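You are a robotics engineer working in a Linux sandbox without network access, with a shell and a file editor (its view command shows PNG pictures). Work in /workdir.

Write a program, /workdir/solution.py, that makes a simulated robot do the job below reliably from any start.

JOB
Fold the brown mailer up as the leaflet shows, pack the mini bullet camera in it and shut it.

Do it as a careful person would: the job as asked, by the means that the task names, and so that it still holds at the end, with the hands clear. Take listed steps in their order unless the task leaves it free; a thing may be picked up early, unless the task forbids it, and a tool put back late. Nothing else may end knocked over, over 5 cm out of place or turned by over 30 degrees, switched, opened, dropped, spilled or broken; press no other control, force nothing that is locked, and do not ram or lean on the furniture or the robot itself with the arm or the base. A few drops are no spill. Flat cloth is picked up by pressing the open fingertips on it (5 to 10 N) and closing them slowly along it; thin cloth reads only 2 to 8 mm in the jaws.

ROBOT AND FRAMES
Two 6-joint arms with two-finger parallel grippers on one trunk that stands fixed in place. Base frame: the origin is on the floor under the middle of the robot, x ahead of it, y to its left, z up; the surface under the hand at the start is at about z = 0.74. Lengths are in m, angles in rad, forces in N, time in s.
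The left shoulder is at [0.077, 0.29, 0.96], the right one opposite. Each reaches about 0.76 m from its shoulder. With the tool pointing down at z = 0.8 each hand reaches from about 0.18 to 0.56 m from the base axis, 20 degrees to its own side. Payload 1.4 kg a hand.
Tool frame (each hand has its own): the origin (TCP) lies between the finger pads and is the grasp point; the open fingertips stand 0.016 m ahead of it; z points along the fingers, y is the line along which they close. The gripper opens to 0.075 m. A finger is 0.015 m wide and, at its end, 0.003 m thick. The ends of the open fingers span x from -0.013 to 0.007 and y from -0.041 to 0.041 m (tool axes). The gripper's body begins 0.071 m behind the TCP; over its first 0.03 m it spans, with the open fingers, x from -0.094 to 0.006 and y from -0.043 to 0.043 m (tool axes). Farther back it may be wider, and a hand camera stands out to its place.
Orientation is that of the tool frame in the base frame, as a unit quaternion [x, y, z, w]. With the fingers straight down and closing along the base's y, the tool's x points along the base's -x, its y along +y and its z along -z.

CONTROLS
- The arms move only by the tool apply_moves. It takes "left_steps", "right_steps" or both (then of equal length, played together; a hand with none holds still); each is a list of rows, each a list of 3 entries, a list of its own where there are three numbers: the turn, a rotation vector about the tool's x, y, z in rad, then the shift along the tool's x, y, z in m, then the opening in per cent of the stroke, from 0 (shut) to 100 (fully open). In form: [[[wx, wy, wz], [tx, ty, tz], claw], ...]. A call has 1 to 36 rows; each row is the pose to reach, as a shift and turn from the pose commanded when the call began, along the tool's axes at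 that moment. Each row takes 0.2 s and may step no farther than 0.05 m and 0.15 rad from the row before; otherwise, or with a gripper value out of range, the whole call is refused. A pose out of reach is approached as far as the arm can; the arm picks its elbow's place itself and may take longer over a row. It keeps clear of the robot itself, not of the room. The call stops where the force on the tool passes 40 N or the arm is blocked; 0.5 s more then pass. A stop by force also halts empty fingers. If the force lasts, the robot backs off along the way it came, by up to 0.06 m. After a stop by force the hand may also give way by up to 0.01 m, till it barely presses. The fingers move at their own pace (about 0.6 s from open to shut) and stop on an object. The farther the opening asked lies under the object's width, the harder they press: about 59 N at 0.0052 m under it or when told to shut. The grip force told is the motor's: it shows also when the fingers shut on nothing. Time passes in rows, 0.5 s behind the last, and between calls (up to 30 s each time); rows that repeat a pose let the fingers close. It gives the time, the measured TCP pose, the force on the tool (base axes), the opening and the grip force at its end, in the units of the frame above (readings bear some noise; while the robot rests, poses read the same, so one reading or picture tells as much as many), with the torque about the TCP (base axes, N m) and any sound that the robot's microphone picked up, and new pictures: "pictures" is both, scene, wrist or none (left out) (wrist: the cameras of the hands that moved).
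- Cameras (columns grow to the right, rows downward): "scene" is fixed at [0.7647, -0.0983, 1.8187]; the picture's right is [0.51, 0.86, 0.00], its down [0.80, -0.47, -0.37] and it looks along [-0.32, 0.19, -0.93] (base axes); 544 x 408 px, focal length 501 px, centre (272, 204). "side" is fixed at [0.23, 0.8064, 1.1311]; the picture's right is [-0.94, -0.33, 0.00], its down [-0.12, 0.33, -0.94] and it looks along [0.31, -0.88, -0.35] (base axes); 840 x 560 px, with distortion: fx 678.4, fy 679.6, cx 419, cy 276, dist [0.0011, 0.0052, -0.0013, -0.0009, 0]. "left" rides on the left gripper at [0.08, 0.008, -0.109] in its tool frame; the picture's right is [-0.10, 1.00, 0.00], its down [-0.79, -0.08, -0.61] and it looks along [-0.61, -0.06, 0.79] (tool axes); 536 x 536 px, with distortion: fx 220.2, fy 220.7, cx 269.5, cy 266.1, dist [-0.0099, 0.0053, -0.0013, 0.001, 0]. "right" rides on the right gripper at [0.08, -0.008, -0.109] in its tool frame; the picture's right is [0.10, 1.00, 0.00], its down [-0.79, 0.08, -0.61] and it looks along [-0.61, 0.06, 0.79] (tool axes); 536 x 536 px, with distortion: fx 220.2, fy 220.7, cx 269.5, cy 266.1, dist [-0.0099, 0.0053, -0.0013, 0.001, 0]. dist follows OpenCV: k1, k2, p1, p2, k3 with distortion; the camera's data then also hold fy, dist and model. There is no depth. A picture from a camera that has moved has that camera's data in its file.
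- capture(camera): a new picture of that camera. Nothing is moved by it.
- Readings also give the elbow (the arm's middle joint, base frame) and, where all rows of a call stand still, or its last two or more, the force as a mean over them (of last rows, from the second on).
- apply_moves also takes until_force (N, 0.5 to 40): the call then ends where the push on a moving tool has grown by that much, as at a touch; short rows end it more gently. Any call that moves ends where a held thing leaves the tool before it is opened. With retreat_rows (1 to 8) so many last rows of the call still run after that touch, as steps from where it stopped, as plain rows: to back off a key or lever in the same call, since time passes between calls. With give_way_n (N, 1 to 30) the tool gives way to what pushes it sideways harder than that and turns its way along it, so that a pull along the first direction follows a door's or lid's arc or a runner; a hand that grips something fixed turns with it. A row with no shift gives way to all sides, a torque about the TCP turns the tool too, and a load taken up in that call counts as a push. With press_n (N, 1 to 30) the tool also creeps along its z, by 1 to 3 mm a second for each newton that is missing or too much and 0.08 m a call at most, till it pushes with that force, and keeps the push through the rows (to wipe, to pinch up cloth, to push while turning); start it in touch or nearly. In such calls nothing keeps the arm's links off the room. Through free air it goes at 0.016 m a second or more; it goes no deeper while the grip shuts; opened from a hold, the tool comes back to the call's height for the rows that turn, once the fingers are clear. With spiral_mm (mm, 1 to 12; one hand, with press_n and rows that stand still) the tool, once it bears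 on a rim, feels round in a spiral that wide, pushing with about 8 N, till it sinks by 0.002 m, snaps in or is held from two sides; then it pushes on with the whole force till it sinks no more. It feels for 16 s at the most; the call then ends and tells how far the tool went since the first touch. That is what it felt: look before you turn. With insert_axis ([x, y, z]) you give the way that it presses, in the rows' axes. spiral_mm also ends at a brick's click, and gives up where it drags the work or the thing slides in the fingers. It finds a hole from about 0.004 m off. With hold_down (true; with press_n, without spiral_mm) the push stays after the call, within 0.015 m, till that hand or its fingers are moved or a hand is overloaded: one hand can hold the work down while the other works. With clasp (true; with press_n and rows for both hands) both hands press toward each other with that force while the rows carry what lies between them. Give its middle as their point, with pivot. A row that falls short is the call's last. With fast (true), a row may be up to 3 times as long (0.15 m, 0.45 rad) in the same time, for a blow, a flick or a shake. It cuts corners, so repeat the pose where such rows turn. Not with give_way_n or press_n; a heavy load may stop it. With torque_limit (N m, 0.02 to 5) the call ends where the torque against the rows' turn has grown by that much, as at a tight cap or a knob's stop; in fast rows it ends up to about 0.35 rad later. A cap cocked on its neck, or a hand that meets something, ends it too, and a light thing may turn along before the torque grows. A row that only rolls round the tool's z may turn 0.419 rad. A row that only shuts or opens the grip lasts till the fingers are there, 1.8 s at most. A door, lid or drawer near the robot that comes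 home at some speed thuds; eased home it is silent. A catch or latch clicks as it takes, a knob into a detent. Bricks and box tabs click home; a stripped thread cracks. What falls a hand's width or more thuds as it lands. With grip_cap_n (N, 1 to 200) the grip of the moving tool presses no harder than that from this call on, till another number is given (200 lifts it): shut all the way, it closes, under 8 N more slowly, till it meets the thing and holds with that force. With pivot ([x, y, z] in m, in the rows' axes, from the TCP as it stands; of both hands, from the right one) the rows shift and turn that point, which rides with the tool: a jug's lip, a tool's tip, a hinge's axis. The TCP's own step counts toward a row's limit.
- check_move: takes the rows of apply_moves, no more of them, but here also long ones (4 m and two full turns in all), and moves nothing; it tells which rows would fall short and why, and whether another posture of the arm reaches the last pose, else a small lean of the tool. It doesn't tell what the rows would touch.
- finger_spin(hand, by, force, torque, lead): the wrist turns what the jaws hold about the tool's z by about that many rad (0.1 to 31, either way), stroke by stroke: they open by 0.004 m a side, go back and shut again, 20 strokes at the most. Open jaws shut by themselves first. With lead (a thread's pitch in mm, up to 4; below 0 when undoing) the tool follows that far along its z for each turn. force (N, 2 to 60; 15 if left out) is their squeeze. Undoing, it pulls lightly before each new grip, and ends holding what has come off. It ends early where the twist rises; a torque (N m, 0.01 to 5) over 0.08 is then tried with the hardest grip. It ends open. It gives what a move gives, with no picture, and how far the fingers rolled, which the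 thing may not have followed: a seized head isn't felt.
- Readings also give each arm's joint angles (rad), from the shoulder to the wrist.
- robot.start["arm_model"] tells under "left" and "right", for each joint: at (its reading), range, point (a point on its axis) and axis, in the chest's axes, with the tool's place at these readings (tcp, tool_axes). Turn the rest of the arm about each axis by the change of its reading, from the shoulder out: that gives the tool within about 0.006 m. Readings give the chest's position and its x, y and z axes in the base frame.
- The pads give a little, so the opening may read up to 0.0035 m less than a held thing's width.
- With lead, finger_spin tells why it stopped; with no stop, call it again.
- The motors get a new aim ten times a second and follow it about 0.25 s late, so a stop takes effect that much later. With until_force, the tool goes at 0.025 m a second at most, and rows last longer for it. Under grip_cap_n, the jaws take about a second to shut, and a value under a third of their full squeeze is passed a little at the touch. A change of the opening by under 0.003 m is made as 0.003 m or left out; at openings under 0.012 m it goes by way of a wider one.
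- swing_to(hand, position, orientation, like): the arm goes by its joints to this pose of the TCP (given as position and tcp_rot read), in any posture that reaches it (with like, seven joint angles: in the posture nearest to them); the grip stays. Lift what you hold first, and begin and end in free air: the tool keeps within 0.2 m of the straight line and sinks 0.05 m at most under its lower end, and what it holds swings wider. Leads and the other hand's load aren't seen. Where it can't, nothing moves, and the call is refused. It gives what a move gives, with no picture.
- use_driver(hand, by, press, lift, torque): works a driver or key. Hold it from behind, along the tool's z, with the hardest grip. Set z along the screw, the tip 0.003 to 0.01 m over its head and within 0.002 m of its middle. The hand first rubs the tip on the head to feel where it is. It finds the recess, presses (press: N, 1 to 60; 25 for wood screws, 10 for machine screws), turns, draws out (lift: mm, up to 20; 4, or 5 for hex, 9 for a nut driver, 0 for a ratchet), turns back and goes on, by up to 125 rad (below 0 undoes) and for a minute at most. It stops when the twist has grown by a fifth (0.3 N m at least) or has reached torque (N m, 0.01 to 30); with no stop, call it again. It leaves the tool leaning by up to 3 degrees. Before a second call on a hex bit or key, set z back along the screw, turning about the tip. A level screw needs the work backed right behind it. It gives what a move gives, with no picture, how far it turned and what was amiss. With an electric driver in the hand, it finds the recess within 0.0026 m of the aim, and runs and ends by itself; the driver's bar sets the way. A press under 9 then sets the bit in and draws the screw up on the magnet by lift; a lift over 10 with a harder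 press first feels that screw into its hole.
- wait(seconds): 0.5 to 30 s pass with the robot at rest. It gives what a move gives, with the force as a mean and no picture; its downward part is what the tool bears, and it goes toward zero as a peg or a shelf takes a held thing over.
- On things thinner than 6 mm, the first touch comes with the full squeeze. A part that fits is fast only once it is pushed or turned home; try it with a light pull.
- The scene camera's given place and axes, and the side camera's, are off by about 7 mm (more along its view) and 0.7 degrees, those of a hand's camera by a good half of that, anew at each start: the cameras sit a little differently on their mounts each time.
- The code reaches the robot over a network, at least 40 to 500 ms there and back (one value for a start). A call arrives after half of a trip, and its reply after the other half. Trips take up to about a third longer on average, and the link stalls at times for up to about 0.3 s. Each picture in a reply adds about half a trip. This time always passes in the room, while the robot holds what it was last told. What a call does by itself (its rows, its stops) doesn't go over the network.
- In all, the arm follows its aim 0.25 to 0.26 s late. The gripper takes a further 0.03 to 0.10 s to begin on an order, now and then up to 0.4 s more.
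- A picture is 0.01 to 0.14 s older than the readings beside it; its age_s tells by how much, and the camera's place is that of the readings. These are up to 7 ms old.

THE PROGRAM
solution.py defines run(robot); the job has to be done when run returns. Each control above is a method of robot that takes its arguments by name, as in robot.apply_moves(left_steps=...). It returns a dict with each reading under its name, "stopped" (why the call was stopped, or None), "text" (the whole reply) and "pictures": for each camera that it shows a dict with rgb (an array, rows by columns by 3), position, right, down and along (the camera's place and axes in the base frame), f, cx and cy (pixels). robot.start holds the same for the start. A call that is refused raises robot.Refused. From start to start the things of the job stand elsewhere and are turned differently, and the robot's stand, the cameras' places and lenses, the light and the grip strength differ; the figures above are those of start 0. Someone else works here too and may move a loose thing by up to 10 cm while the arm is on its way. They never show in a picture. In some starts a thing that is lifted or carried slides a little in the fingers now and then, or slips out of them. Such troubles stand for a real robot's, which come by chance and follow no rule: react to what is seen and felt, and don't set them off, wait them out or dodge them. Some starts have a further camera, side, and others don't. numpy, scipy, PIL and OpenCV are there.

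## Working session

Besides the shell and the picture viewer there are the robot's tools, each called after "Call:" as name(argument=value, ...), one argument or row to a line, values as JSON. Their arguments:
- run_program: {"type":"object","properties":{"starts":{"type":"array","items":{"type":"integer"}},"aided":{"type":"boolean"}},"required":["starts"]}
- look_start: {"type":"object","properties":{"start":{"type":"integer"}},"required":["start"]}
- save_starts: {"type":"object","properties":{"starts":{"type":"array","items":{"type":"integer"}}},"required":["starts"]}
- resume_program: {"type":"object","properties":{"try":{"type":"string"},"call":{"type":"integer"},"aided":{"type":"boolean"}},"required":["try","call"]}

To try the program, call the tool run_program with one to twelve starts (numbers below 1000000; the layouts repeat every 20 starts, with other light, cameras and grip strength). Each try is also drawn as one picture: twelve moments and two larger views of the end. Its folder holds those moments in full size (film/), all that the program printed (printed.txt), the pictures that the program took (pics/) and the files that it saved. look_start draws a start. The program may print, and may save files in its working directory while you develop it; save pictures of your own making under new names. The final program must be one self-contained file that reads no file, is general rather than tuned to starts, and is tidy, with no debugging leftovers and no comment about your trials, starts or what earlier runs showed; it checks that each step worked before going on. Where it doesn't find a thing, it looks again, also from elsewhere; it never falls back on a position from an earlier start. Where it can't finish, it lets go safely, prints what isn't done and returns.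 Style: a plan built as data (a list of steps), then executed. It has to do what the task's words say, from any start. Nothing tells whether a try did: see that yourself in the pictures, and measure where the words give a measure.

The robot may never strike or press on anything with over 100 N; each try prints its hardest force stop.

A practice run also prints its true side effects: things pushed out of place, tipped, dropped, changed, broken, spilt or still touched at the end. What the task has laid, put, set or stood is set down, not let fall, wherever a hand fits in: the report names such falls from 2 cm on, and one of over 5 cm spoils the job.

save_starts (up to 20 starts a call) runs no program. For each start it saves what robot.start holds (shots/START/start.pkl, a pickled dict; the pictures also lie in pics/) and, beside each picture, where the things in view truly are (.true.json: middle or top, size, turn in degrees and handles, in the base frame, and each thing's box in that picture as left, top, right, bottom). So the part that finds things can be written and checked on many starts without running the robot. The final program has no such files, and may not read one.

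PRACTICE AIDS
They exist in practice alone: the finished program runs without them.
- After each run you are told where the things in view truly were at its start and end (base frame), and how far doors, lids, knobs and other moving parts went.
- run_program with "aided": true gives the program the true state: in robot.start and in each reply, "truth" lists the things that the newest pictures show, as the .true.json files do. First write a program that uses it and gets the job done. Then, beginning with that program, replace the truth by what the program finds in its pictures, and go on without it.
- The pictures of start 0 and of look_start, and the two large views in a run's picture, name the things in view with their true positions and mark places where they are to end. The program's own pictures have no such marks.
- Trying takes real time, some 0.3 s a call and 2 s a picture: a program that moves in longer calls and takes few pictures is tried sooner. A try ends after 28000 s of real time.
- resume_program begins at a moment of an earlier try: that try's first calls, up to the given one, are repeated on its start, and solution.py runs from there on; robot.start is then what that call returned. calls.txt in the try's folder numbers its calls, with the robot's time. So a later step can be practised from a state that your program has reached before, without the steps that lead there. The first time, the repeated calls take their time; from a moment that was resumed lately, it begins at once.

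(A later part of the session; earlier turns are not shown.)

Call:
run_program(
  starts=[81,83,84,85,87,89,95,98],
  aided=true,
)

```text
start 81: the program ran to its end; ended at 1037 s after 703 calls; force stops 0; side effects: none; picture: runs/092_start81/film.png
truly, at the start (base frame, m): brown mailer middle [0.338, 0.14, 0.741], turned -128.0 degrees; mini bullet camera middle [0.376, -0.235, 0.761], turned -69.0 degrees; brown mailer inside top [0.341, 0.138, 0.743], turned -128.0 degrees; brown mailer left front ear middle [0.343, 0.28, 0.741], turned to -0.0 degrees (shut 90.0, open 0.0); brown mailer front wall middle [0.273, 0.191, 0.741], turned to 0.0 degrees (shut 90.0, open 0.0); brown mailer left outer wall middle [0.413, 0.237, 0.741], turned to -0.0 degrees (shut 90.0, open 0.0); brown mailer left wall top middle [0.433, 0.263, 0.741], turned to 0.0 degrees (shut 90.0, open 0.0); brown mailer right inner wall middle [0.224, -0.007, 0.741], turned to 0.0 degrees (shut 90.0, open 0.0); brown mailer left back ear middle [0.472, 0.18, 0.741], turned to 0.0 degrees (shut 90.0, open 0.0); brown mailer back wall middle [0.404, 0.09, 0.741], turned to -0.0 degrees (shut 90.0, open 0.0); brown mailer left inner wall middle [0.452, 0.288, 0.741], turned to 0.0 degrees (shut 90.0, open 0.0); brown mailer right wall top middle [0.243, 0.018, 0.741], turned to 0.0 degrees (shut 90.0, open 0.0); brown mailer right back ear middle [0.333, 0.001, 0.741], turned to 0.0 degrees (shut 90.0, open 0.0); brown mailer right outer wall middle [0.263, 0.043, 0.741], turned to -0.0 degrees (shut 90.0, open 0.0); brown mailer right front ear middle [0.204, 0.1, 0.741], turned to -0.0 degrees (shut 90.0, open 0.0); brown mailer right lid wing middle [0.406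, -0.042, 0.741], turned to 0.0 degrees (shut 90.0, open 0.0)
truly, at the end (base frame, m): brown mailer left wall top middle [0.421, 0.094, 0.8], turned to 83.8 degrees (shut 90.0, open 0.0); brown mailer right wall top middle [0.408, -0.086, 0.8], turned to 86.1 degrees (shut 90.0, open 0.0); brown mailer left outer wall middle [0.421, 0.097, 0.771], turned to 89.5 degrees (shut 90.0, open 0.0); brown mailer left inner wall middle [0.42, 0.09, 0.772], turned to 95.4 degrees (shut 90.0, open 0.0); brown mailer right outer wall middle [0.408, -0.089, 0.771], turned to 89.5 degrees (shut 90.0, open 0.0); brown mailer left lid wing middle [0.421, 0.086, 0.776], turned to 89.0 degrees (shut 90.0, open 0.0); brown mailer right inner wall middle [0.408, -0.082, 0.771], turned to 93.1 degrees (shut 90.0, open 0.0); brown mailer right lid wing middle [0.409, -0.078, 0.776], turned to 89.0 degrees (shut 90.0, open 0.0); brown mailer lid middle [0.415, 0.004, 0.797], turned to 91.2 degrees (shut 90.0, open 0.0); brown mailer front wall middle [0.36, 0.008, 0.77], turned to 89.2 degrees (shut 90.0, open 0.0); brown mailer tuck flap middle [0.363, 0.007, 0.769], turned to 88.6 degrees (shut 90.0, open 0.0); brown mailer back wall middle [0.468, 0.0, 0.771], turned to 91.2 degrees (shut 90.0, open 0.0); mailer leaflet middle [0.708, 0.04, 0.873], turned -90.0 degrees
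truly, parts that move: brown mailer left front ear turns from 90 (shut) to 0 (open) degrees: -0 at the start, -42.5 to 153.8 on the way, 89.5 at the end; brown mailer front wall turns from 90 (shut) to 0 (open) degrees: 0 at the start, 0 to 150.6 on the way, 89.2 at the end; brown mailer left outer wall turns from 90 (shut) to 0 (open) degrees: -0 at the start, -2.7 to 90.3 on the way, 89.5 at the end; brown mailer left wall top turns from 90 (shut) to 0 (open) degrees: 0 at the start, 0 to 92.3 on the way, 83.8 at the end; brown mailer right inner wall turns from 90 (shut) to 0 (open) degrees: 0 at the start, 0 to 102.6 on the way, 93.1 at the end; brown mailer left back ear turns from 90 (shut) to 0 (open) degrees: 0 at the start, 0 to 154.4 on the way, 89.5 at the end; brown mailer back wall turns from 90 (shut) to 0 (open) degrees: -0 at the start, -0 to 130 on the way, 91.2 at the end; brown mailer left inner wall turns from 90 (shut) to 0 (open) degrees: 0 at the start, 0 to 111.4 on the way, 95.4 at the end
left []

start 83: the program ran to its end; ended at 901 s after 667 calls; force stops 0; side effects: none; picture: runs/092_start83/film.png
truly, at the start (base frame, m): brown mailer middle [0.38, 0.175, 0.741], turned -62.0 degrees; mini bullet camera middle [0.518, -0.121, 0.761], turned 93.0 degrees; brown mailer inside top [0.383, 0.177, 0.743], turned -62.0 degrees; brown mailer left outer wall middle [0.323, 0.284, 0.741], turned to -0.0 degrees (shut 90.0, open 0.0); brown mailer left front ear middle [0.255, 0.238, 0.741], turned to -0.0 degrees (shut 90.0, open 0.0); brown mailer left wall top middle [0.308, 0.312, 0.741], turned to 0.0 degrees (shut 90.0, open 0.0); brown mailer left inner wall middle [0.294, 0.34, 0.741], turned to 0.0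 degrees (shut 90.0, open 0.0); brown mailer front wall middle [0.306, 0.137, 0.741], turned to 0.0 degrees (shut 90.0, open 0.0); brown mailer left back ear middle [0.4, 0.313, 0.741], turned to 0.0 degrees (shut 90.0, open 0.0); brown mailer back wall middle [0.454, 0.213, 0.741], turned to -0.0 degrees (shut 90.0, open 0.0); brown mailer left lid wing middle [0.478, 0.343, 0.741], turned to 0.0 degrees (shut 90.0, open 0.0); brown mailer right front ear middle [0.36, 0.036, 0.741], turned to -0.0 degrees (shut 90.0, open 0.0); brown mailer lid middle [0.526, 0.251, 0.741], turned to -0.0 degrees (shut 90.0, open 0.0); brown mailer right outer wall middle [0.436, 0.066, 0.741], turned to -0.0 degrees (shut 90.0, open 0.0); brown mailer right back ear middle [0.505, 0.112, 0.741], turned to 0.0 degrees (shut 90.0, open 0.0); brown mailer right wall top middle [0.451, 0.038, 0.741], turned to 0.0 degrees (shut 90.0, open 0.0)
truly, at the end (base frame, m): brown mailer left wall top middle [0.399, 0.104, 0.8], turned to 85.8 degrees (shut 90.0, open 0.0); brown mailer left outer wall middle [0.399, 0.107, 0.771], turned to 89.5 degrees (shut 90.0, open 0.0); brown mailer left inner wall middle [0.4, 0.1, 0.772], turned to 93.4 degrees (shut 90.0, open 0.0); brown mailer left lid wing middle [0.4, 0.096, 0.776], turned to 88.9 degrees (shut 90.0, open 0.0); brown mailer right wall top middle [0.407, -0.076, 0.799], turned to 93.1 degrees (shut 90.0, open 0.0); brown mailer right outer wall middle [0.407, -0.08, 0.771], turned to 89.5 degrees (shut 90.0, open 0.0); brown mailer right inner wall middle [0.406, -0.073, 0.771], turned to 86.2 degrees (shut 90.0, open 0.0); brown mailer right lid wing middle [0.407, -0.069, 0.776], turned to 88.9 degrees (shut 90.0, open 0.0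); brown mailer lid middle [0.403, 0.014, 0.797], turned to 91.2 degrees (shut 90.0, open 0.0); brown mailer front wall middle [0.349, 0.012, 0.77], turned to 89.2 degrees (shut 90.0, open 0.0); brown mailer back wall middle [0.456, 0.016, 0.771], turned to 91.2 degrees (shut 90.0, open 0.0); mailer leaflet middle [0.78, 0.239, 0.873], turned -91.0 degrees
truly, parts that move: brown mailer left outer wall turns from 90 (shut) to 0 (open) degrees: -0 at the start, -2.4 to 90.3 on the way, 89.5 at the end; brown mailer left front ear turns from 90 (shut) to 0 (open) degrees: -0 at the start, -58.2 to 156.5 on the way, 89.5 at the end; brown mailer left wall top turns from 90 (shut) to 0 (open) degrees: 0 at the start, -0.1 to 87.2 on the way, 85.8 at the end; brown mailer left inner wall turns from 90 (shut) to 0 (open) degrees: 0 at the start, -0.1 to 103.1 on the way, 93.4 at the end; brown mailer front wall turns from 90 (shut) to 0 (open) degrees: 0 at the start, 0 to 154.9 on the way, 89.2 at the end; brown mailer left back ear turns from 90 (shut) to 0 (open) degrees: 0 at the start, 0 to 153.4 on the way, 89.5 at the end; brown mailer back wall turns from 90 (shut) to 0 (open) degrees: -0 at the start, -0 to 129.3 on the way, 91.2 at the end; brown mailer left lid wing turns from 90 (shut) to 0 (open) degrees: 0 at the start, -15.8 to 159.2 on the way, 88.9 at the end
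left ['press the lid home']

start 84: the program ran to its end; ended at 955 s after 573 calls; force stops 0; side effects: none; picture: runs/092_start84/film.png
truly, at the start (base frame, m): brown mailer middle [0.336, 0.168, 0.741], turned -78.0 degrees; mini bullet camera middle [0.474, -0.111, 0.761], turned 84.0 degrees; brown mailer inside top [0.34, 0.169, 0.743], turned -78.0 degrees; brown mailer left outer wall middle [0.31, 0.288, 0.741], turned to -0.0 degrees (shut 90.0, open 0.0); brown mailer left wall top middle [0.303, 0.319, 0.741], turned to 0.0 degrees (shut 90.0, open 0.0); brown mailer left back ear middle [0.392, 0.296, 0.741], turned to 0.0 degrees (shut 90.0, open 0.0); brown mailer left inner wall middle [0.296, 0.35, 0.741], turned to 0.0 degrees (shut 90.0, open 0.0); brown mailer left front ear middle [0.232, 0.262, 0.741], turned to -0.0 degrees (shut 90.0, open 0.0); brown mailer back wall middle [0.417, 0.185, 0.741], turned to -0.0 degrees (shut 90.0, open 0.0); brown mailer left lid wing middle [0.475, 0.303, 0.741], turned to 0.0 degrees (shut 90.0, open 0.0); brown mailer front wall middle [0.255, 0.15, 0.741], turned to 0.0 degrees (shut 90.0, open 0.0); brown mailer lid middle [0.496, 0.202, 0.741], turned to -0.0 degrees (shut 90.0, open 0.0); brown mailer right back ear middle [0.439, 0.074, 0.741], turned to 0.0 degrees (shut 90.0, open 0.0); brown mailer right outer wall middle [0.362, 0.048, 0.741], turned to -0.0 degrees (shut 90.0, open 0.0); brown mailer tuck flap middle [0.572, 0.219, 0.741], turned to -0.0 degrees (shut 90.0, open 0.0); brown mailer right front ear middle [0.28, 0.04, 0.741], turned to -0.0 degrees (shut 90.0, open 0.0)
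truly, at the end (base frame, m): brown mailer middle [0.404, 0.02, 0.741], turned -91.0 degrees; mini bullet camera middle [0.409, 0.017, 0.764], turned 172.0 degrees; brown mailer inside top [0.408, 0.02, 0.743], turned -91.0 degrees; brown mailer left wall top middle [0.406, 0.11, 0.8], turned to 83.3 degrees (shut 90.0, open 0.0); brown mailer left front ear middle [0.375, 0.111, 0.769], turned to 89.5 degrees (shut 90.0, open 0.0); brown mailer left outer wall middle [0.406, 0.113, 0.771], turned to 89.6 degrees (shut 90.0, open 0.0); brown mailer left inner wall middle [0.406, 0.106, 0.772], turned to 95.9 degrees (shut 90.0, open 0.0); brown mailer left lid wing middle [0.406, 0.102, 0.776], turned to 89.0 degrees (shut 90.0, open 0.0); brown mailer left back ear middle [0.436, 0.109, 0.769], turned to 89.5 degrees (shut 90.0, open 0.0); brown mailer right wall top middle [0.402, -0.07, 0.799], turned to 92.7 degrees (shut 90.0, open 0.0); brown mailer right outer wall middle [0.402, -0.074, 0.771], turned to 89.5 degrees (shut 90.0, open 0.0); brown mailer right front ear middle [0.371, -0.07, 0.769], turned to 89.5 degrees (shut 90.0, open 0.0); brown mailer right inner wall middle [0.402, -0.066, 0.771], turned to 86.6 degrees (shut 90.0, open 0.0); brown mailer right lid wing middle [0.403, -0.062, 0.776], turned to 89.9 degrees (shut 90.0, open 0.0); brown mailer right back ear middle [0.432, -0.071, 0.769], turned to 89.5 degrees (shut 90.0, open 0.0); brown mailer lid middle [0.404, 0.02, 0.797], turned to 91.3 degrees (shut 90.0, open 0.0)
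truly, parts that move: brown mailer left outer wall turns from 90 (shut) to 0 (open) degrees: -0 at the start, -2.7 to 90.3 on the way, 89.6 at the end; brown mailer left wall top turns from 90 (shut) to 0 (open) degrees: 0 at the start, 0 to 97.2 on the way, 83.3 at the end; brown mailer left back ear turns from 90 (shut) to 0 (open) degrees: 0 at the start, 0 to 156.6 on the way, 89.5 at the end; brown mailer left inner wall turns from 90 (shut) to 0 (open) degrees: 0 at the start, 0 to 109.2 on the way, 95.9 at the end; brown mailer left front ear turns from 90 (shut) to 0 (open) degrees: -0 at the start, -27.9 to 153.6 on the way, 89.5 at the end; brown mailer back wall turns from 90 (shut) to 0 (open) degrees: -0 at the start, -0.2 to 130.2 on the way, 91.2 at the end; brown mailer left lid wing turns from 90 (shut) to 0 (open) degrees: 0 at the start, -13.9 to 161.3 on the way, 89 at the end; brown mailer front wall turns from 90 (shut) to 0 (open) degrees: 0 at the start, 0 to 147.1 on the way, 89.2 at the end
left []

start 85: the program ran to its end; ended at 898 s after 636 calls; force stops 0; side effects: none; picture: runs/092_start85/film.png
truly, at the start (base frame, m): brown mailer middle [0.297, 0.05, 0.741], turned -95.0 degrees; mini bullet camera middle [0.393, -0.268, 0.761], turned 108.0 degrees; brown mailer inside top [0.301, 0.05, 0.743], turned -95.0 degrees; brown mailer right inner wall middle [0.281, -0.136, 0.741], turned to 0.0 degrees (shut 90.0, open 0.0); brown mailer right wall top middle [0.284, -0.104, 0.741], turned to 0.0 degrees (shut 90.0, open 0.0); brown mailer right outer wall middle [0.287, -0.072, 0.741], turned to -0.0 degrees (shut 90.0, open 0.0); brown mailer right back ear middle [0.369, -0.07, 0.741], turned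 to 0.0 degrees (shut 90.0, open 0.0); brown mailer right front ear middle [0.206, -0.056, 0.741], turned to -0.0 degrees (shut 90.0, open 0.0); brown mailer right lid wing middle [0.453, -0.067, 0.741], turned to 0.0 degrees (shut 90.0, open 0.0); brown mailer front wall middle [0.215, 0.058, 0.741], turned to 0.0 degrees (shut 90.0, open 0.0); brown mailer back wall middle [0.38, 0.043, 0.741], turned to -0.0 degrees (shut 90.0, open 0.0); brown mailer left front ear middle [0.226, 0.171, 0.741], turned to -0.0 degrees (shut 90.0, open 0.0); brown mailer left outer wall middle [0.308, 0.172, 0.741], turned to -0.0 degrees (shut 90.0, open 0.0); brown mailer left wall top middle [0.311, 0.204, 0.741], turned to 0.0 degrees (shut 90.0, open 0.0); brown mailer left back ear middle [0.389, 0.156, 0.741], turned to 0.0 degrees (shut 90.0, open 0.0); brown mailer lid middle [0.461, 0.036, 0.741], turned to -0.0 degrees (shut 90.0, open 0.0)
truly, at the end (base frame, m): brown mailer middle [0.408, 0.008, 0.741], turned -93.0 degrees; brown mailer left wall top middle [0.413, 0.098, 0.8], turned to 82.3 degrees (shut 90.0, open 0.0); brown mailer left front ear middle [0.382, 0.099, 0.769], turned to 89.5 degrees (shut 90.0, open 0.0); brown mailer left outer wall middle [0.413, 0.101, 0.771], turned to 89.6 degrees (shut 90.0, open 0.0); brown mailer right wall top middle [0.403, -0.082, 0.8], turned to 86.4 degrees (shut 90.0, open 0.0); brown mailer left inner wall middle [0.412, 0.094, 0.772], turned to 97.0 degrees (shut 90.0, open 0.0); brown mailer right outer wall middle [0.402, -0.086, 0.771], turned to 89.5 degrees (shut 90.0, open 0.0); brown mailer right inner wall middle [0.403, -0.078, 0.771], turned to 92.8 degrees (shut 90.0, open 0.0); brown mailer right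 lid wing middle [0.404, -0.074, 0.776], turned to 89.0 degrees (shut 90.0, open 0.0); brown mailer lid middle [0.408, 0.008, 0.797], turned to 91.3 degrees (shut 90.0, open 0.0); brown mailer front wall middle [0.353, 0.011, 0.77], turned to 89.2 degrees (shut 90.0, open 0.0); brown mailer tuck flap middle [0.356, 0.011, 0.769], turned to 88.3 degrees (shut 90.0, open 0.0); brown mailer back wall middle [0.461, 0.005, 0.771], turned to 91.2 degrees (shut 90.0, open 0.0); mailer leaflet middle [0.698, 0.035, 0.873], turned -86.0 degrees
truly, parts that move: brown mailer right inner wall turns from 90 (shut) to 0 (open) degrees: 0 at the start, 0 to 101.3 on the way, 92.8 at the end; brown mailer right wall top turns from 90 (shut) to 0 (open) degrees: 0 at the start, 0 to 98.4 on the way, 86.4 at the end; brown mailer right outer wall turns from 90 (shut) to 0 (open) degrees: -0 at the start, -0 to 90.3 on the way, 89.5 at the end; brown mailer right back ear turns from 90 (shut) to 0 (open) degrees: 0 at the start, -0.1 to 159.5 on the way, 89.5 at the end; brown mailer right front ear turns from 90 (shut) to 0 (open) degrees: -0 at the start, -31.8 to 154.8 on the way, 89.5 at the end; brown mailer right lid wing turns from 90 (shut) to 0 (open) degrees: 0 at the start, 0 to 164 on the way, 89 at the end; brown mailer front wall turns from 90 (shut) to 0 (open) degrees: 0 at the start, 0 to 148 on the way, 89.2 at the end; brown mailer back wall turns from 90 (shut) to 0 (open) degrees: -0 at the start, -0 to 129.9 on the way, 91.2 at the end
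left []

start 87: the program ran to its end; ended at 1235 s after 784 calls; force stops 1, the hardest at 42 N; side effects: none; picture: runs/092_start87/film.png
truly, at the start (base frame, m): brown mailer middle [0.422, 0.157, 0.741], turned -58.0 degrees; mini bullet camera middle [0.467, -0.106, 0.761], turned 98.0 degrees; brown mailer inside top [0.426, 0.159, 0.743], turned -58.0 degrees; brown mailer left front ear middle [0.293, 0.21, 0.741], turned to -0.0 degrees (shut 90.0, open 0.0); brown mailer left outer wall middle [0.358, 0.261, 0.741], turned to -0.0 degrees (shut 90.0, open 0.0); brown mailer left wall top middle [0.341, 0.288, 0.741], turned to 0.0 degrees (shut 90.0, open 0.0); brown mailer left inner wall middle [0.324, 0.315, 0.741], turned to 0.0 degrees (shut 90.0, open 0.0); brown mailer front wall middle [0.352, 0.113, 0.741], turned to 0.0 degrees (shut 90.0, open 0.0); brown mailer left back ear middle [0.432, 0.296, 0.741], turned to 0.0 degrees (shut 90.0, open 0.0); brown mailer back wall middle [0.493, 0.201, 0.741], turned to -0.0 degrees (shut 90.0, open 0.0); brown mailer left lid wing middle [0.508, 0.331, 0.741], turned to 0.0 degrees (shut 90.0, open 0.0); brown mailer right front ear middle [0.413, 0.017, 0.741], turned to -0.0 degrees (shut 90.0, open 0.0); brown mailer lid middle [0.562, 0.243, 0.741], turned to -0.0 degrees (shut 90.0, open 0.0); brown mailer right outer wall middle [0.487, 0.053, 0.741], turned to -0.0 degrees (shut 90.0, open 0.0); brown mailer right back ear middle [0.551, 0.103, 0.741], turned to 0.0 degrees (shut 90.0, open 0.0); brown mailer right wall top middle [0.504, 0.025, 0.741], turned to 0.0 degrees (shut 90.0, open 0.0)
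truly, at the end (base frame, m): brown mailer left wall top middle [0.403, 0.108, 0.8], turned to 85.9 degrees (shut 90.0, open 0.0); brown mailer left outer wall middle [0.403, 0.112, 0.771], turned to 89.5 degrees (shut 90.0, open 0.0); brown mailer left inner wall middle [0.403, 0.105, 0.772], turned to 93.4 degrees (shut 90.0, open 0.0); brown mailer left lid wing middle [0.404, 0.101, 0.776], turned to 89.0 degrees (shut 90.0, open 0.0); brown mailer right wall top middle [0.406, -0.072, 0.8], turned to 83.9 degrees (shut 90.0, open 0.0); brown mailer right outer wall middle [0.406, -0.075, 0.771], turned to 89.5 degrees (shut 90.0, open 0.0); brown mailer right inner wall middle [0.405, -0.068, 0.772], turned to 95.3 degrees (shut 90.0, open 0.0); brown mailer right lid wing middle [0.406, -0.064, 0.776], turned to 90.0 degrees (shut 90.0, open 0.0); brown mailer lid middle [0.405, 0.018, 0.797], turned to 91.3 degrees (shut 90.0, open 0.0); brown mailer front wall middle [0.35, 0.018, 0.77], turned to 89.3 degrees (shut 90.0, open 0.0); brown mailer back wall middle [0.458, 0.019, 0.771], turned to 91.2 degrees (shut 90.0, open 0.0)
truly, parts that move: brown mailer left front ear turns from 90 (shut) to 0 (open) degrees: -0 at the start, -29.4 to 151.3 on the way, 89.5 at the end; brown mailer left outer wall turns from 90 (shut) to 0 (open) degrees: -0 at the start, -1.7 to 90.3 on the way, 89.5 at the end; brown mailer left wall top turns from 90 (shut) to 0 (open) degrees: 0 at the start, 0 to 93.4 on the way, 85.9 at the end; brown mailer left inner wall turns from 90 (shut) to 0 (open) degrees: 0 at the start, 0 to 102.1 on the way, 93.4 at the end; brown mailer front wall turns from 90 (shut) to 0 (open) degrees: 0 at the start, 0 to 147.4 on the way,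 89.3 at the end; brown mailer left back ear turns from 90 (shut) to 0 (open) degrees: 0 at the start, 0 to 155.4 on the way, 89.5 at the end; brown mailer back wall turns from 90 (shut) to 0 (open) degrees: -0 at the start, -0 to 129.9 on the way, 91.2 at the end; brown mailer left lid wing turns from 90 (shut) to 0 (open) degrees: 0 at the start, -16.2 to 163.3 on the way, 89 at the end
left ['press the lid home']

start 89: the program ran to its end; ended at 1197 s after 728 calls; force stops 0; side effects: none; picture: runs/092_start89/film.png
truly, at the start (base frame, m): brown mailer middle [0.405, 0.043, 0.741], turned -63.0 degrees; mini bullet camera middle [0.512, -0.253, 0.761], turned 73.0 degrees; brown mailer inside top [0.409, 0.045, 0.743], turned -63.0 degrees; brown mailer left outer wall middle [0.351, 0.153, 0.741], turned to -0.0 degrees (shut 90.0, open 0.0); brown mailer left wall top middle [0.336, 0.182, 0.741], turned to 0.0 degrees (shut 90.0, open 0.0); brown mailer left inner wall middle [0.322, 0.21, 0.741], turned to 0.0 degrees (shut 90.0, open 0.0); brown mailer left back ear middle [0.428, 0.181, 0.741], turned to 0.0 degrees (shut 90.0, open 0.0); brown mailer left front ear middle [0.281, 0.108, 0.741], turned to -0.0 degrees (shut 90.0, open 0.0); brown mailer back wall middle [0.48, 0.08, 0.741], turned to -0.0 degrees (shut 90.0, open 0.0); brown mailer left lid wing middle [0.507, 0.209, 0.741], turned to 0.0 degrees (shut 90.0, open 0.0); brown mailer front wall middle [0.331, 0.006, 0.741], turned to 0.0 degrees (shut 90.0, open 0.0); brown mailer lid middle [0.552, 0.116, 0.741], turned to -0.0 degrees (shut 90.0, open 0.0); brown mailer right outer wall middle [0.46, -0.067, 0.741], turned to -0.0 degrees (shut 90.0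, open 0.0); brown mailer right back ear middle [0.529, -0.022, 0.741], turned to 0.0 degrees (shut 90.0, open 0.0); brown mailer right front ear middle [0.383, -0.095, 0.741], turned to -0.0 degrees (shut 90.0, open 0.0); brown mailer tuck flap middle [0.622, 0.151, 0.741], turned to -0.0 degrees (shut 90.0, open 0.0)
truly, at the end (base frame, m): brown mailer middle [0.412, 0.018, 0.741], turned -91.0 degrees; mini bullet camera middle [0.416, 0.02, 0.764], turned 172.0 degrees; brown mailer inside top [0.416, 0.018, 0.743], turned -91.0 degrees; brown mailer left wall top middle [0.413, 0.108, 0.8], turned to 82.0 degrees (shut 90.0, open 0.0); brown mailer left front ear middle [0.382, 0.108, 0.769], turned to 89.5 degrees (shut 90.0, open 0.0); brown mailer left outer wall middle [0.413, 0.111, 0.771], turned to 89.6 degrees (shut 90.0, open 0.0); brown mailer left inner wall middle [0.413, 0.104, 0.772], turned to 97.3 degrees (shut 90.0, open 0.0); brown mailer left lid wing middle [0.413, 0.1, 0.776], turned to 88.9 degrees (shut 90.0, open 0.0); brown mailer left back ear middle [0.443, 0.107, 0.769], turned to 89.5 degrees (shut 90.0, open 0.0); brown mailer right wall top middle [0.411, -0.073, 0.799], turned to 93.3 degrees (shut 90.0, open 0.0); brown mailer right front ear middle [0.38, -0.072, 0.769], turned to 89.5 degrees (shut 90.0, open 0.0); brown mailer right outer wall middle [0.411, -0.076, 0.771], turned to 89.5 degrees (shut 90.0, open 0.0); brown mailer right inner wall middle [0.411, -0.069, 0.771], turned to 86.1 degrees (shut 90.0, open 0.0); brown mailer right lid wing middle [0.412, -0.065, 0.776], turned to 88.8 degrees (shut 90.0, open 0.0); brown mailer right back ear middle [0.441, -0.073, 0.769], turned to 89.5 degrees (shut 90.0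, open 0.0); brown mailer lid middle [0.412, 0.018, 0.797], turned to 91.1 degrees (shut 90.0, open 0.0)
truly, parts that move: brown mailer left outer wall turns from 90 (shut) to 0 (open) degrees: -0 at the start, -2.6 to 90.3 on the way, 89.6 at the end; brown mailer left wall top turns from 90 (shut) to 0 (open) degrees: 0 at the start, 0 to 95.2 on the way, 82 at the end; brown mailer left inner wall turns from 90 (shut) to 0 (open) degrees: 0 at the start, 0 to 111.3 on the way, 97.3 at the end; brown mailer left back ear turns from 90 (shut) to 0 (open) degrees: 0 at the start, 0 to 151.8 on the way, 89.5 at the end; brown mailer left front ear turns from 90 (shut) to 0 (open) degrees: -0 at the start, -40.5 to 152.6 on the way, 89.5 at the end; brown mailer back wall turns from 90 (shut) to 0 (open) degrees: -0 at the start, -0 to 129.6 on the way, 91.1 at the end; brown mailer left lid wing turns from 90 (shut) to 0 (open) degrees: 0 at the start, -15.9 to 157.8 on the way, 88.9 at the end; brown mailer front wall turns from 90 (shut) to 0 (open) degrees: 0 at the start, 0 to 150 on the way, 89.3 at the end
left ['press the lid home']

start 95: the program ran to its end; ended at 837 s after 570 calls; force stops 1, the hardest at 42 N; side effects: none; picture: runs/092_start95/film.png
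truly, at the start (base frame, m): brown mailer middle [0.379, 0.108, 0.741], turned -125.0 degrees; mini bullet camera middle [0.467, -0.154, 0.761], turned -105.0 degrees; brown mailer inside top [0.383, 0.106, 0.743], turned -125.0 degrees; brown mailer left front ear middle [0.379, 0.248, 0.741], turned to -0.0 degrees (shut 90.0, open 0.0); brown mailer front wall middle [0.312, 0.156, 0.741], turned to 0.0 degrees (shut 90.0, open 0.0); brown mailer left outer wall middle [0.45, 0.208, 0.741], turned to -0.0 degrees (shut 90.0, open 0.0); brown mailer left wall top middle [0.469, 0.235, 0.741], turned to 0.0 degrees (shut 90.0, open 0.0); brown mailer left inner wall middle [0.488, 0.26, 0.741], turned to 0.0 degrees (shut 90.0, open 0.0); brown mailer left back ear middle [0.512, 0.154, 0.741], turned to 0.0 degrees (shut 90.0, open 0.0); brown mailer back wall middle [0.447, 0.06, 0.741], turned to -0.0 degrees (shut 90.0, open 0.0); brown mailer right front ear middle [0.247, 0.063, 0.741], turned to -0.0 degrees (shut 90.0, open 0.0); brown mailer right outer wall middle [0.308, 0.009, 0.741], turned to -0.0 degrees (shut 90.0, open 0.0); brown mailer right wall top middle [0.289, -0.018, 0.741], turned to 0.0 degrees (shut 90.0, open 0.0); brown mailer left lid wing middle [0.574, 0.097, 0.741], turned to 0.0 degrees (shut 90.0, open 0.0); brown mailer right back ear middle [0.38, -0.031, 0.741], turned to 0.0 degrees (shut 90.0, open 0.0); brown mailer lid middle [0.513, 0.013, 0.741], turned to -0.0 degrees (shut 90.0, open 0.0)
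truly, at the end (base frame, m): brown mailer middle [0.469, 0.004, 0.741], turned -92.0 degrees; mini bullet camera middle [0.472, 0.001, 0.764], turned -8.0 degrees; brown mailer inside top [0.473, 0.004, 0.743], turned -92.0 degrees; brown mailer left wall top middle [0.473, 0.095, 0.8], turned to 82.6 degrees (shut 90.0, open 0.0); brown mailer left front ear middle [0.442, 0.096, 0.769], turned to 89.5 degrees (shut 90.0, open 0.0); brown mailer left outer wall middle [0.473, 0.098, 0.771], turned to 89.6 degrees (shut 90.0, open 0.0); brown mailer right wall top middle [0.465, -0.086, 0.799], turned to 93.0 degrees (shut 90.0, open 0.0); brown mailer left inner wall middle [0.472, 0.091, 0.772], turned to 96.6 degrees (shut 90.0, open 0.0); brown mailer left lid wing middle [0.473, 0.087, 0.776], turned to 89.0 degrees (shut 90.0, open 0.0); brown mailer right front ear middle [0.435, -0.084, 0.769], turned to 89.5 degrees (shut 90.0, open 0.0); brown mailer right outer wall middle [0.465, -0.089, 0.771], turned to 89.5 degrees (shut 90.0, open 0.0); brown mailer left back ear middle [0.502, 0.093, 0.769], turned to 89.5 degrees (shut 90.0, open 0.0); brown mailer right inner wall middle [0.466, -0.082, 0.771], turned to 86.4 degrees (shut 90.0, open 0.0); brown mailer right lid wing middle [0.466, -0.078, 0.776], turned to 88.8 degrees (shut 90.0, open 0.0); brown mailer right back ear middle [0.495, -0.087, 0.769], turned to 89.5 degrees (shut 90.0, open 0.0); brown mailer front wall middle [0.415, 0.007, 0.77], turned to 89.3 degrees (shut 90.0, open 0.0)
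truly, parts that move: brown mailer left front ear turns from 90 (shut) to 0 (open) degrees: -0 at the start, -43 to 151.8 on the way, 89.5 at the end; brown mailer front wall turns from 90 (shut) to 0 (open) degrees: 0 at the start, 0 to 150.9 on the way, 89.3 at the end; brown mailer left outer wall turns from 90 (shut) to 0 (open) degrees: -0 at the start, -1.9 to 90.3 on the way, 89.6 at the end; brown mailer left wall top turns from 90 (shut) to 0 (open) degrees: 0 at the start, 0 to 91.4 on the way, 82.6 at the end; brown mailer left inner wall turns from 90 (shut) to 0 (open) degrees: 0 at the start, 0 to 110.5 on the way, 96.6 at the end; brown mailer left back ear turns from 90 (shut) to 0 (open) degrees: 0 at the start, 0 to 152.5 on the way, 89.5 at the end; brown mailer back wall turns from 90 (shut) to 0 (open) degrees: -0 at the start, -0 to 129.6 on the way, 91.2 at the end; brown mailer right front ear turns from 90 (shut) to 0 (open) degrees: -0 at the start, -43 to 155.9 on the way, 89.5 at the end
lower the lid with its flaps inside: the tuck flap has got away
left []

start 98: the program ran to its end; ended at 1070 s after 579 calls; force stops 0; side effects: none; picture: runs/092_start98/film.png
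truly, at the start (base frame, m): brown mailer middle [0.321, 0.131, 0.741], turned -60.0 degrees; mini bullet camera middle [0.376, -0.156, 0.761], turned -177.0 degrees; brown mailer inside top [0.324, 0.133, 0.743], turned -60.0 degrees; brown mailer left back ear middle [0.335, 0.27, 0.741], turned to 0.0 degrees (shut 90.0, open 0.0); brown mailer left outer wall middle [0.26, 0.237, 0.741], turned to -0.0 degrees (shut 90.0, open 0.0); brown mailer left wall top middle [0.244, 0.265, 0.741], turned to 0.0 degrees (shut 90.0, open 0.0); brown mailer back wall middle [0.393, 0.172, 0.741], turned to -0.0 degrees (shut 90.0, open 0.0); brown mailer left inner wall middle [0.228, 0.293, 0.741], turned to 0.0 degrees (shut 90.0, open 0.0); brown mailer left lid wing middle [0.413, 0.302, 0.741], turned to 0.0 degrees (shut 90.0, open 0.0); brown mailer left front ear middle [0.194, 0.189, 0.741], turned to -0.0 degrees (shut 90.0, open 0.0); brown mailer lid middle [0.464, 0.212, 0.741], turned to -0.0 degrees (shut 90.0, open 0.0); brown mailer front wall middle [0.249, 0.09, 0.741], turned to 0.0 degrees (shut 90.0, open 0.0); brown mailer right back ear middle [0.448, 0.073, 0.741], turned to 0.0 degrees (shut 90.0, open 0.0); brown mailer tuck flap middle [0.531, 0.251, 0.741], turned to -0.0 degrees (shut 90.0, open 0.0); brown mailer right outer wall middle [0.382, 0.024, 0.741], turned to -0.0 degrees (shut 90.0, open 0.0); brown mailer right lid wing middle [0.515, 0.123, 0.741], turned to 0.0 degrees (shut 90.0, open 0.0)
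truly, at the end (base frame, m): brown mailer middle [0.41, 0.014, 0.741], turned -90.0 degrees; mini bullet camera middle [0.413, 0.012, 0.764], turned -6.0 degrees; brown mailer inside top [0.414, 0.014, 0.743], turned -90.0 degrees; brown mailer left wall top middle [0.41, 0.105, 0.8], turned to 84.9 degrees (shut 90.0, open 0.0); brown mailer left outer wall middle [0.41, 0.108, 0.771], turned to 89.5 degrees (shut 90.0, open 0.0); brown mailer left front ear middle [0.379, 0.104, 0.769], turned to 89.5 degrees (shut 90.0, open 0.0); brown mailer left inner wall middle [0.41, 0.101, 0.772], turned to 94.4 degrees (shut 90.0, open 0.0); brown mailer left lid wing middle [0.411, 0.097, 0.776], turned to 88.9 degrees (shut 90.0, open 0.0); brown mailer left back ear middle [0.44, 0.104, 0.769], turned to 89.5 degrees (shut 90.0, open 0.0); brown mailer right wall top middle [0.41, -0.076, 0.8], turned to 85.8 degrees (shut 90.0, open 0.0); brown mailer right front ear middle [0.38, -0.076, 0.769], turned to 89.5 degrees (shut 90.0, open 0.0); brown mailer right outer wall middle [0.41, -0.079, 0.771], turned to 89.5 degrees (shut 90.0, open 0.0); brown mailer right inner wall middle [0.41, -0.072, 0.772], turned to 93.4 degrees (shut 90.0, open 0.0); brown mailer right lid wing middle [0.411, -0.068, 0.776], turned to 88.9 degrees (shut 90.0, open 0.0); brown mailer right back ear middle [0.44, -0.076, 0.769], turned to 89.5 degrees (shut 90.0, open 0.0); brown mailer lid middle [0.411, 0.014, 0.797], turned to 91.2 degrees (shut 90.0, open 0.0)
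truly, parts that move: brown mailer left back ear turns from 90 (shut) to 0 (open) degrees: 0 at the start, 0 to 159.3 on the way, 89.5 at the end; brown mailer left outer wall turns from 90 (shut) to 0 (open) degrees: -0 at the start, -1.9 to 90.2 on the way, 89.5 at the end; brown mailer left wall top turns from 90 (shut) to 0 (open) degrees: 0 at the start, 0 to 95.1 on the way, 84.9 at the end; brown mailer back wall turns from 90 (shut) to 0 (open) degrees: -0 at the start, -0 to 129.9 on the way, 91.1 at the end; brown mailer left inner wall turns from 90 (shut) to 0 (open) degrees: 0 at the start, 0 to 108.3 on the way, 94.4 at the end; brown mailer left lid wing turns from 90 (shut) to 0 (open) degrees: 0 at the start, -13.5 to 163.1 on the way, 88.9 at the end; brown mailer left front ear turns from 90 (shut) to 0 (open) degrees: -0 at the start, -41 to 157.1 on the way, 89.5 at the end; brown mailer lid turns from 90 (shut) to 0 (open) degrees: -0 at the start, -17.6 to 91.4 on the way, 91.2 at the end
left ['press the lid home']
```

```bash
cd /workdir; for s in 83 87 89 98 95; do echo == $s $(grep -c NOSIDE runs/092_start$s/dev.txt); awk '/^S24/{p=1} p' runs/092_start$s/dev.txt | grep -v "^S2" | tail -n +5 | sed 's/ [lr][a-z][a-z][+-][0-9]*//g' | cut -c1-110; done
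```

```text
== 83 0
   stop #585: stopped in row 3 (left hand): the held thing left the tool; the commanded pose is now the measur
   stop #592: stopped in row 2 (left hand): the held thing left the tool; the commanded pose is now the measur
  L75 #607 sslr q0.92 2s | bw=89 l=75 tf=129 llw=88 rwt=94 riw=86 rlw=88 @403 14 2 | d -3 -4 -0 tf-17 
  L76 #618 ssl q0.95 1s | bw=91 l=90 tf=89 @403 14 2 | d -3 -4 -1 l-7 
  L77 #622 ssl q0.98 0s |  @403 14 2 | d -3 -4 -1 tf-3 
  L78 #629 ssl q0.96 1s |  @403 14 2 | d -3 -4 -1 l-6 
  L79 #634 ssl q0.98 0s |  @403 14 2 | d -3 -3 -0 tf-3 
  L80 #641 ssl q0.96 1s |  @403 14 2 | d -3 -4 -1 l-6 
  L81 #645 ssl q0.98 0s |  @403 14 2 | d -3 -3 -1 tf-3 
  L82 #652 ssl q0.97 1s |  @403 14 2 | d -3 -4 -1 l-6 
  L83 #656 ssl q0.98 0s |  @403 14 2 | d -3 -3 -1 
  L84 #663 ssl q0.96 1s |  @403 14 2 | d -3 -4 -1 l-6 
END ['press the lid home']
== 87 0
  L87 #724 sslr q0.93 2s | l=72 tf=131 @405 18 1 | d -5 -4 -1  
  L88 #734 ssl q0.96 1s | l=79 tf=99 llw=89 @405 18 1 | d -5 -4 -1  
  L89 #739 ssl q0.97 0s |  @405 18 1 | d -5 -4 -1  
  L90 #746 ssl q0.94 1s | l=91 tf=88 @404 18 1 | d -4 -4 -1 l-13 
  L91 #750 ssl q0.94 0s |  @404 18 1 | d -4 -4 -1 l-11 
  L92 #758 ssl q0.94 1s |  @404 18 1 | d -4 -4 -1 l-13 
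  L93 #762 ssl q0.94 0s |  @404 18 1 | d -5 -3 -1 l-11 
  L94 #769 ssl q0.94 1s |  @404 18 1 | d -4 -4 -1 l-13 tf+4 
  L95 #773 ssl q0.94 0s |  @404 18 1 | d -4 -3 -1 l-11 tf+3 
  L96 #780 ssl q0.94 1s |  @404 18 1 | d -4 -3 -1 l-13 
END ['press the lid home']
== 89 1
   stop #663: stopped in row 2 (left hand): the held thing left the tool; the commanded pose is now the measur
  L93 #675 slr q0.91 1s | l=75 tf=128 llw=88 rlw=88 @412 18 -1 | d 0 0 -0 tf+4 
  L94 #685 sl q0.92 1s | l=79 tf=99 @412 18 -1 | d 1 0 0 tf-10 
  L95 #689 sl q0.97 0s |  @412 18 -1 | d 1 0 -0 tf-10 
  L96 #695 sl q0.92 0s | l=91 tf=89 @412 18 -1 | d 1 0 0 l-9 
  L97 #698 sl q0.97 0s |  @412 18 -1 | d 1 1 -0 l-10 
  L98 #704 sl q0.91 0s |  @412 18 -1 | d 1 0 0 l-9 
  L99 #707 sl q0.97 0s |  @412 18 -1 | d 1 0 -0 l-8 
  L100 #713 sl q0.91 0s |  @412 18 -1 | d 1 0 0 l-16 
  L101 #717 sl q0.97 0s |  @412 18 -1 | d 1 0 -0 l-14 
  L102 #724 sl q0.92 0s |  @412 18 -1 | d 1 0 0 l-9 
END ['press the lid home']
== 98 1
  L73 #529 slr q0.87 2s | l=74 tf=130 @410 14 0 | d -2 7 1  
  L74 #538 sl q0.95 1s | l=68 tf=103 @410 14 0 | d -2 7 1 l+9 tf-15 
  L75 #541 sl q0.91 1s |  @410 14 0 | d -1 7 1 l+15 tf-16 
  L76 #547 sl q0.95 0s | l=91 tf=88 @410 14 0 | d -2 7 1 l-11 
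  L77 #550 sl q0.97 0s |  @410 14 0 | d -1 7 1 l-9 
  L78 #556 sl q0.94 0s |  @410 14 0 | d -2 8 1 l-13 
  L79 #559 sl q0.97 0s |  @410 14 0 | d -1 7 1 l-9 
  L80 #565 sl q0.95 0s |  @410 14 0 | d -2 8 1 l-13 
  L81 #568 sl q0.97 0s |  @410 14 0 | d -1 7 1 l-10 
  L82 #575 sl q0.95 0s |  @410 14 0 | d -2 8 1 l-13 
END ['press the lid home']
== 95 1
  L71 #513 slr q0.84 1s | l=75 tf=129 llw=89 rwt=94 riw=86 rlw=88 @435 3 5 | d -6 2 1 
  L72 #522 sl q0.90 1s | l=90 tf=89 @435 3 5 | d -7 3 1 l-41 tf-21 
  L73 #526 sl q0.97 1s |  @435 3 5 | d -6 3 0 tf-4 
  L74 #529 sl q0.92 0s |  @435 3 5 | d -7 3 0 tf-3 
  L75 #549 slr q0.93 2s |  @469 4 -2 | d -7 3 0 l+5 tf-8 
   RECOVER #549 the tuck flap has got away')
  L76 #556 slr q0.98 0s |  @469 4 -2 | d -6 3 0 tf-8 
  L77 #559 sl q0.96 0s |  @469 4 -2 | d -5 3 0 l+4 tf-7 
  L78 #565 sl q0.84 1s |  @469 4 -2 | d -6 4 0 
END []
```

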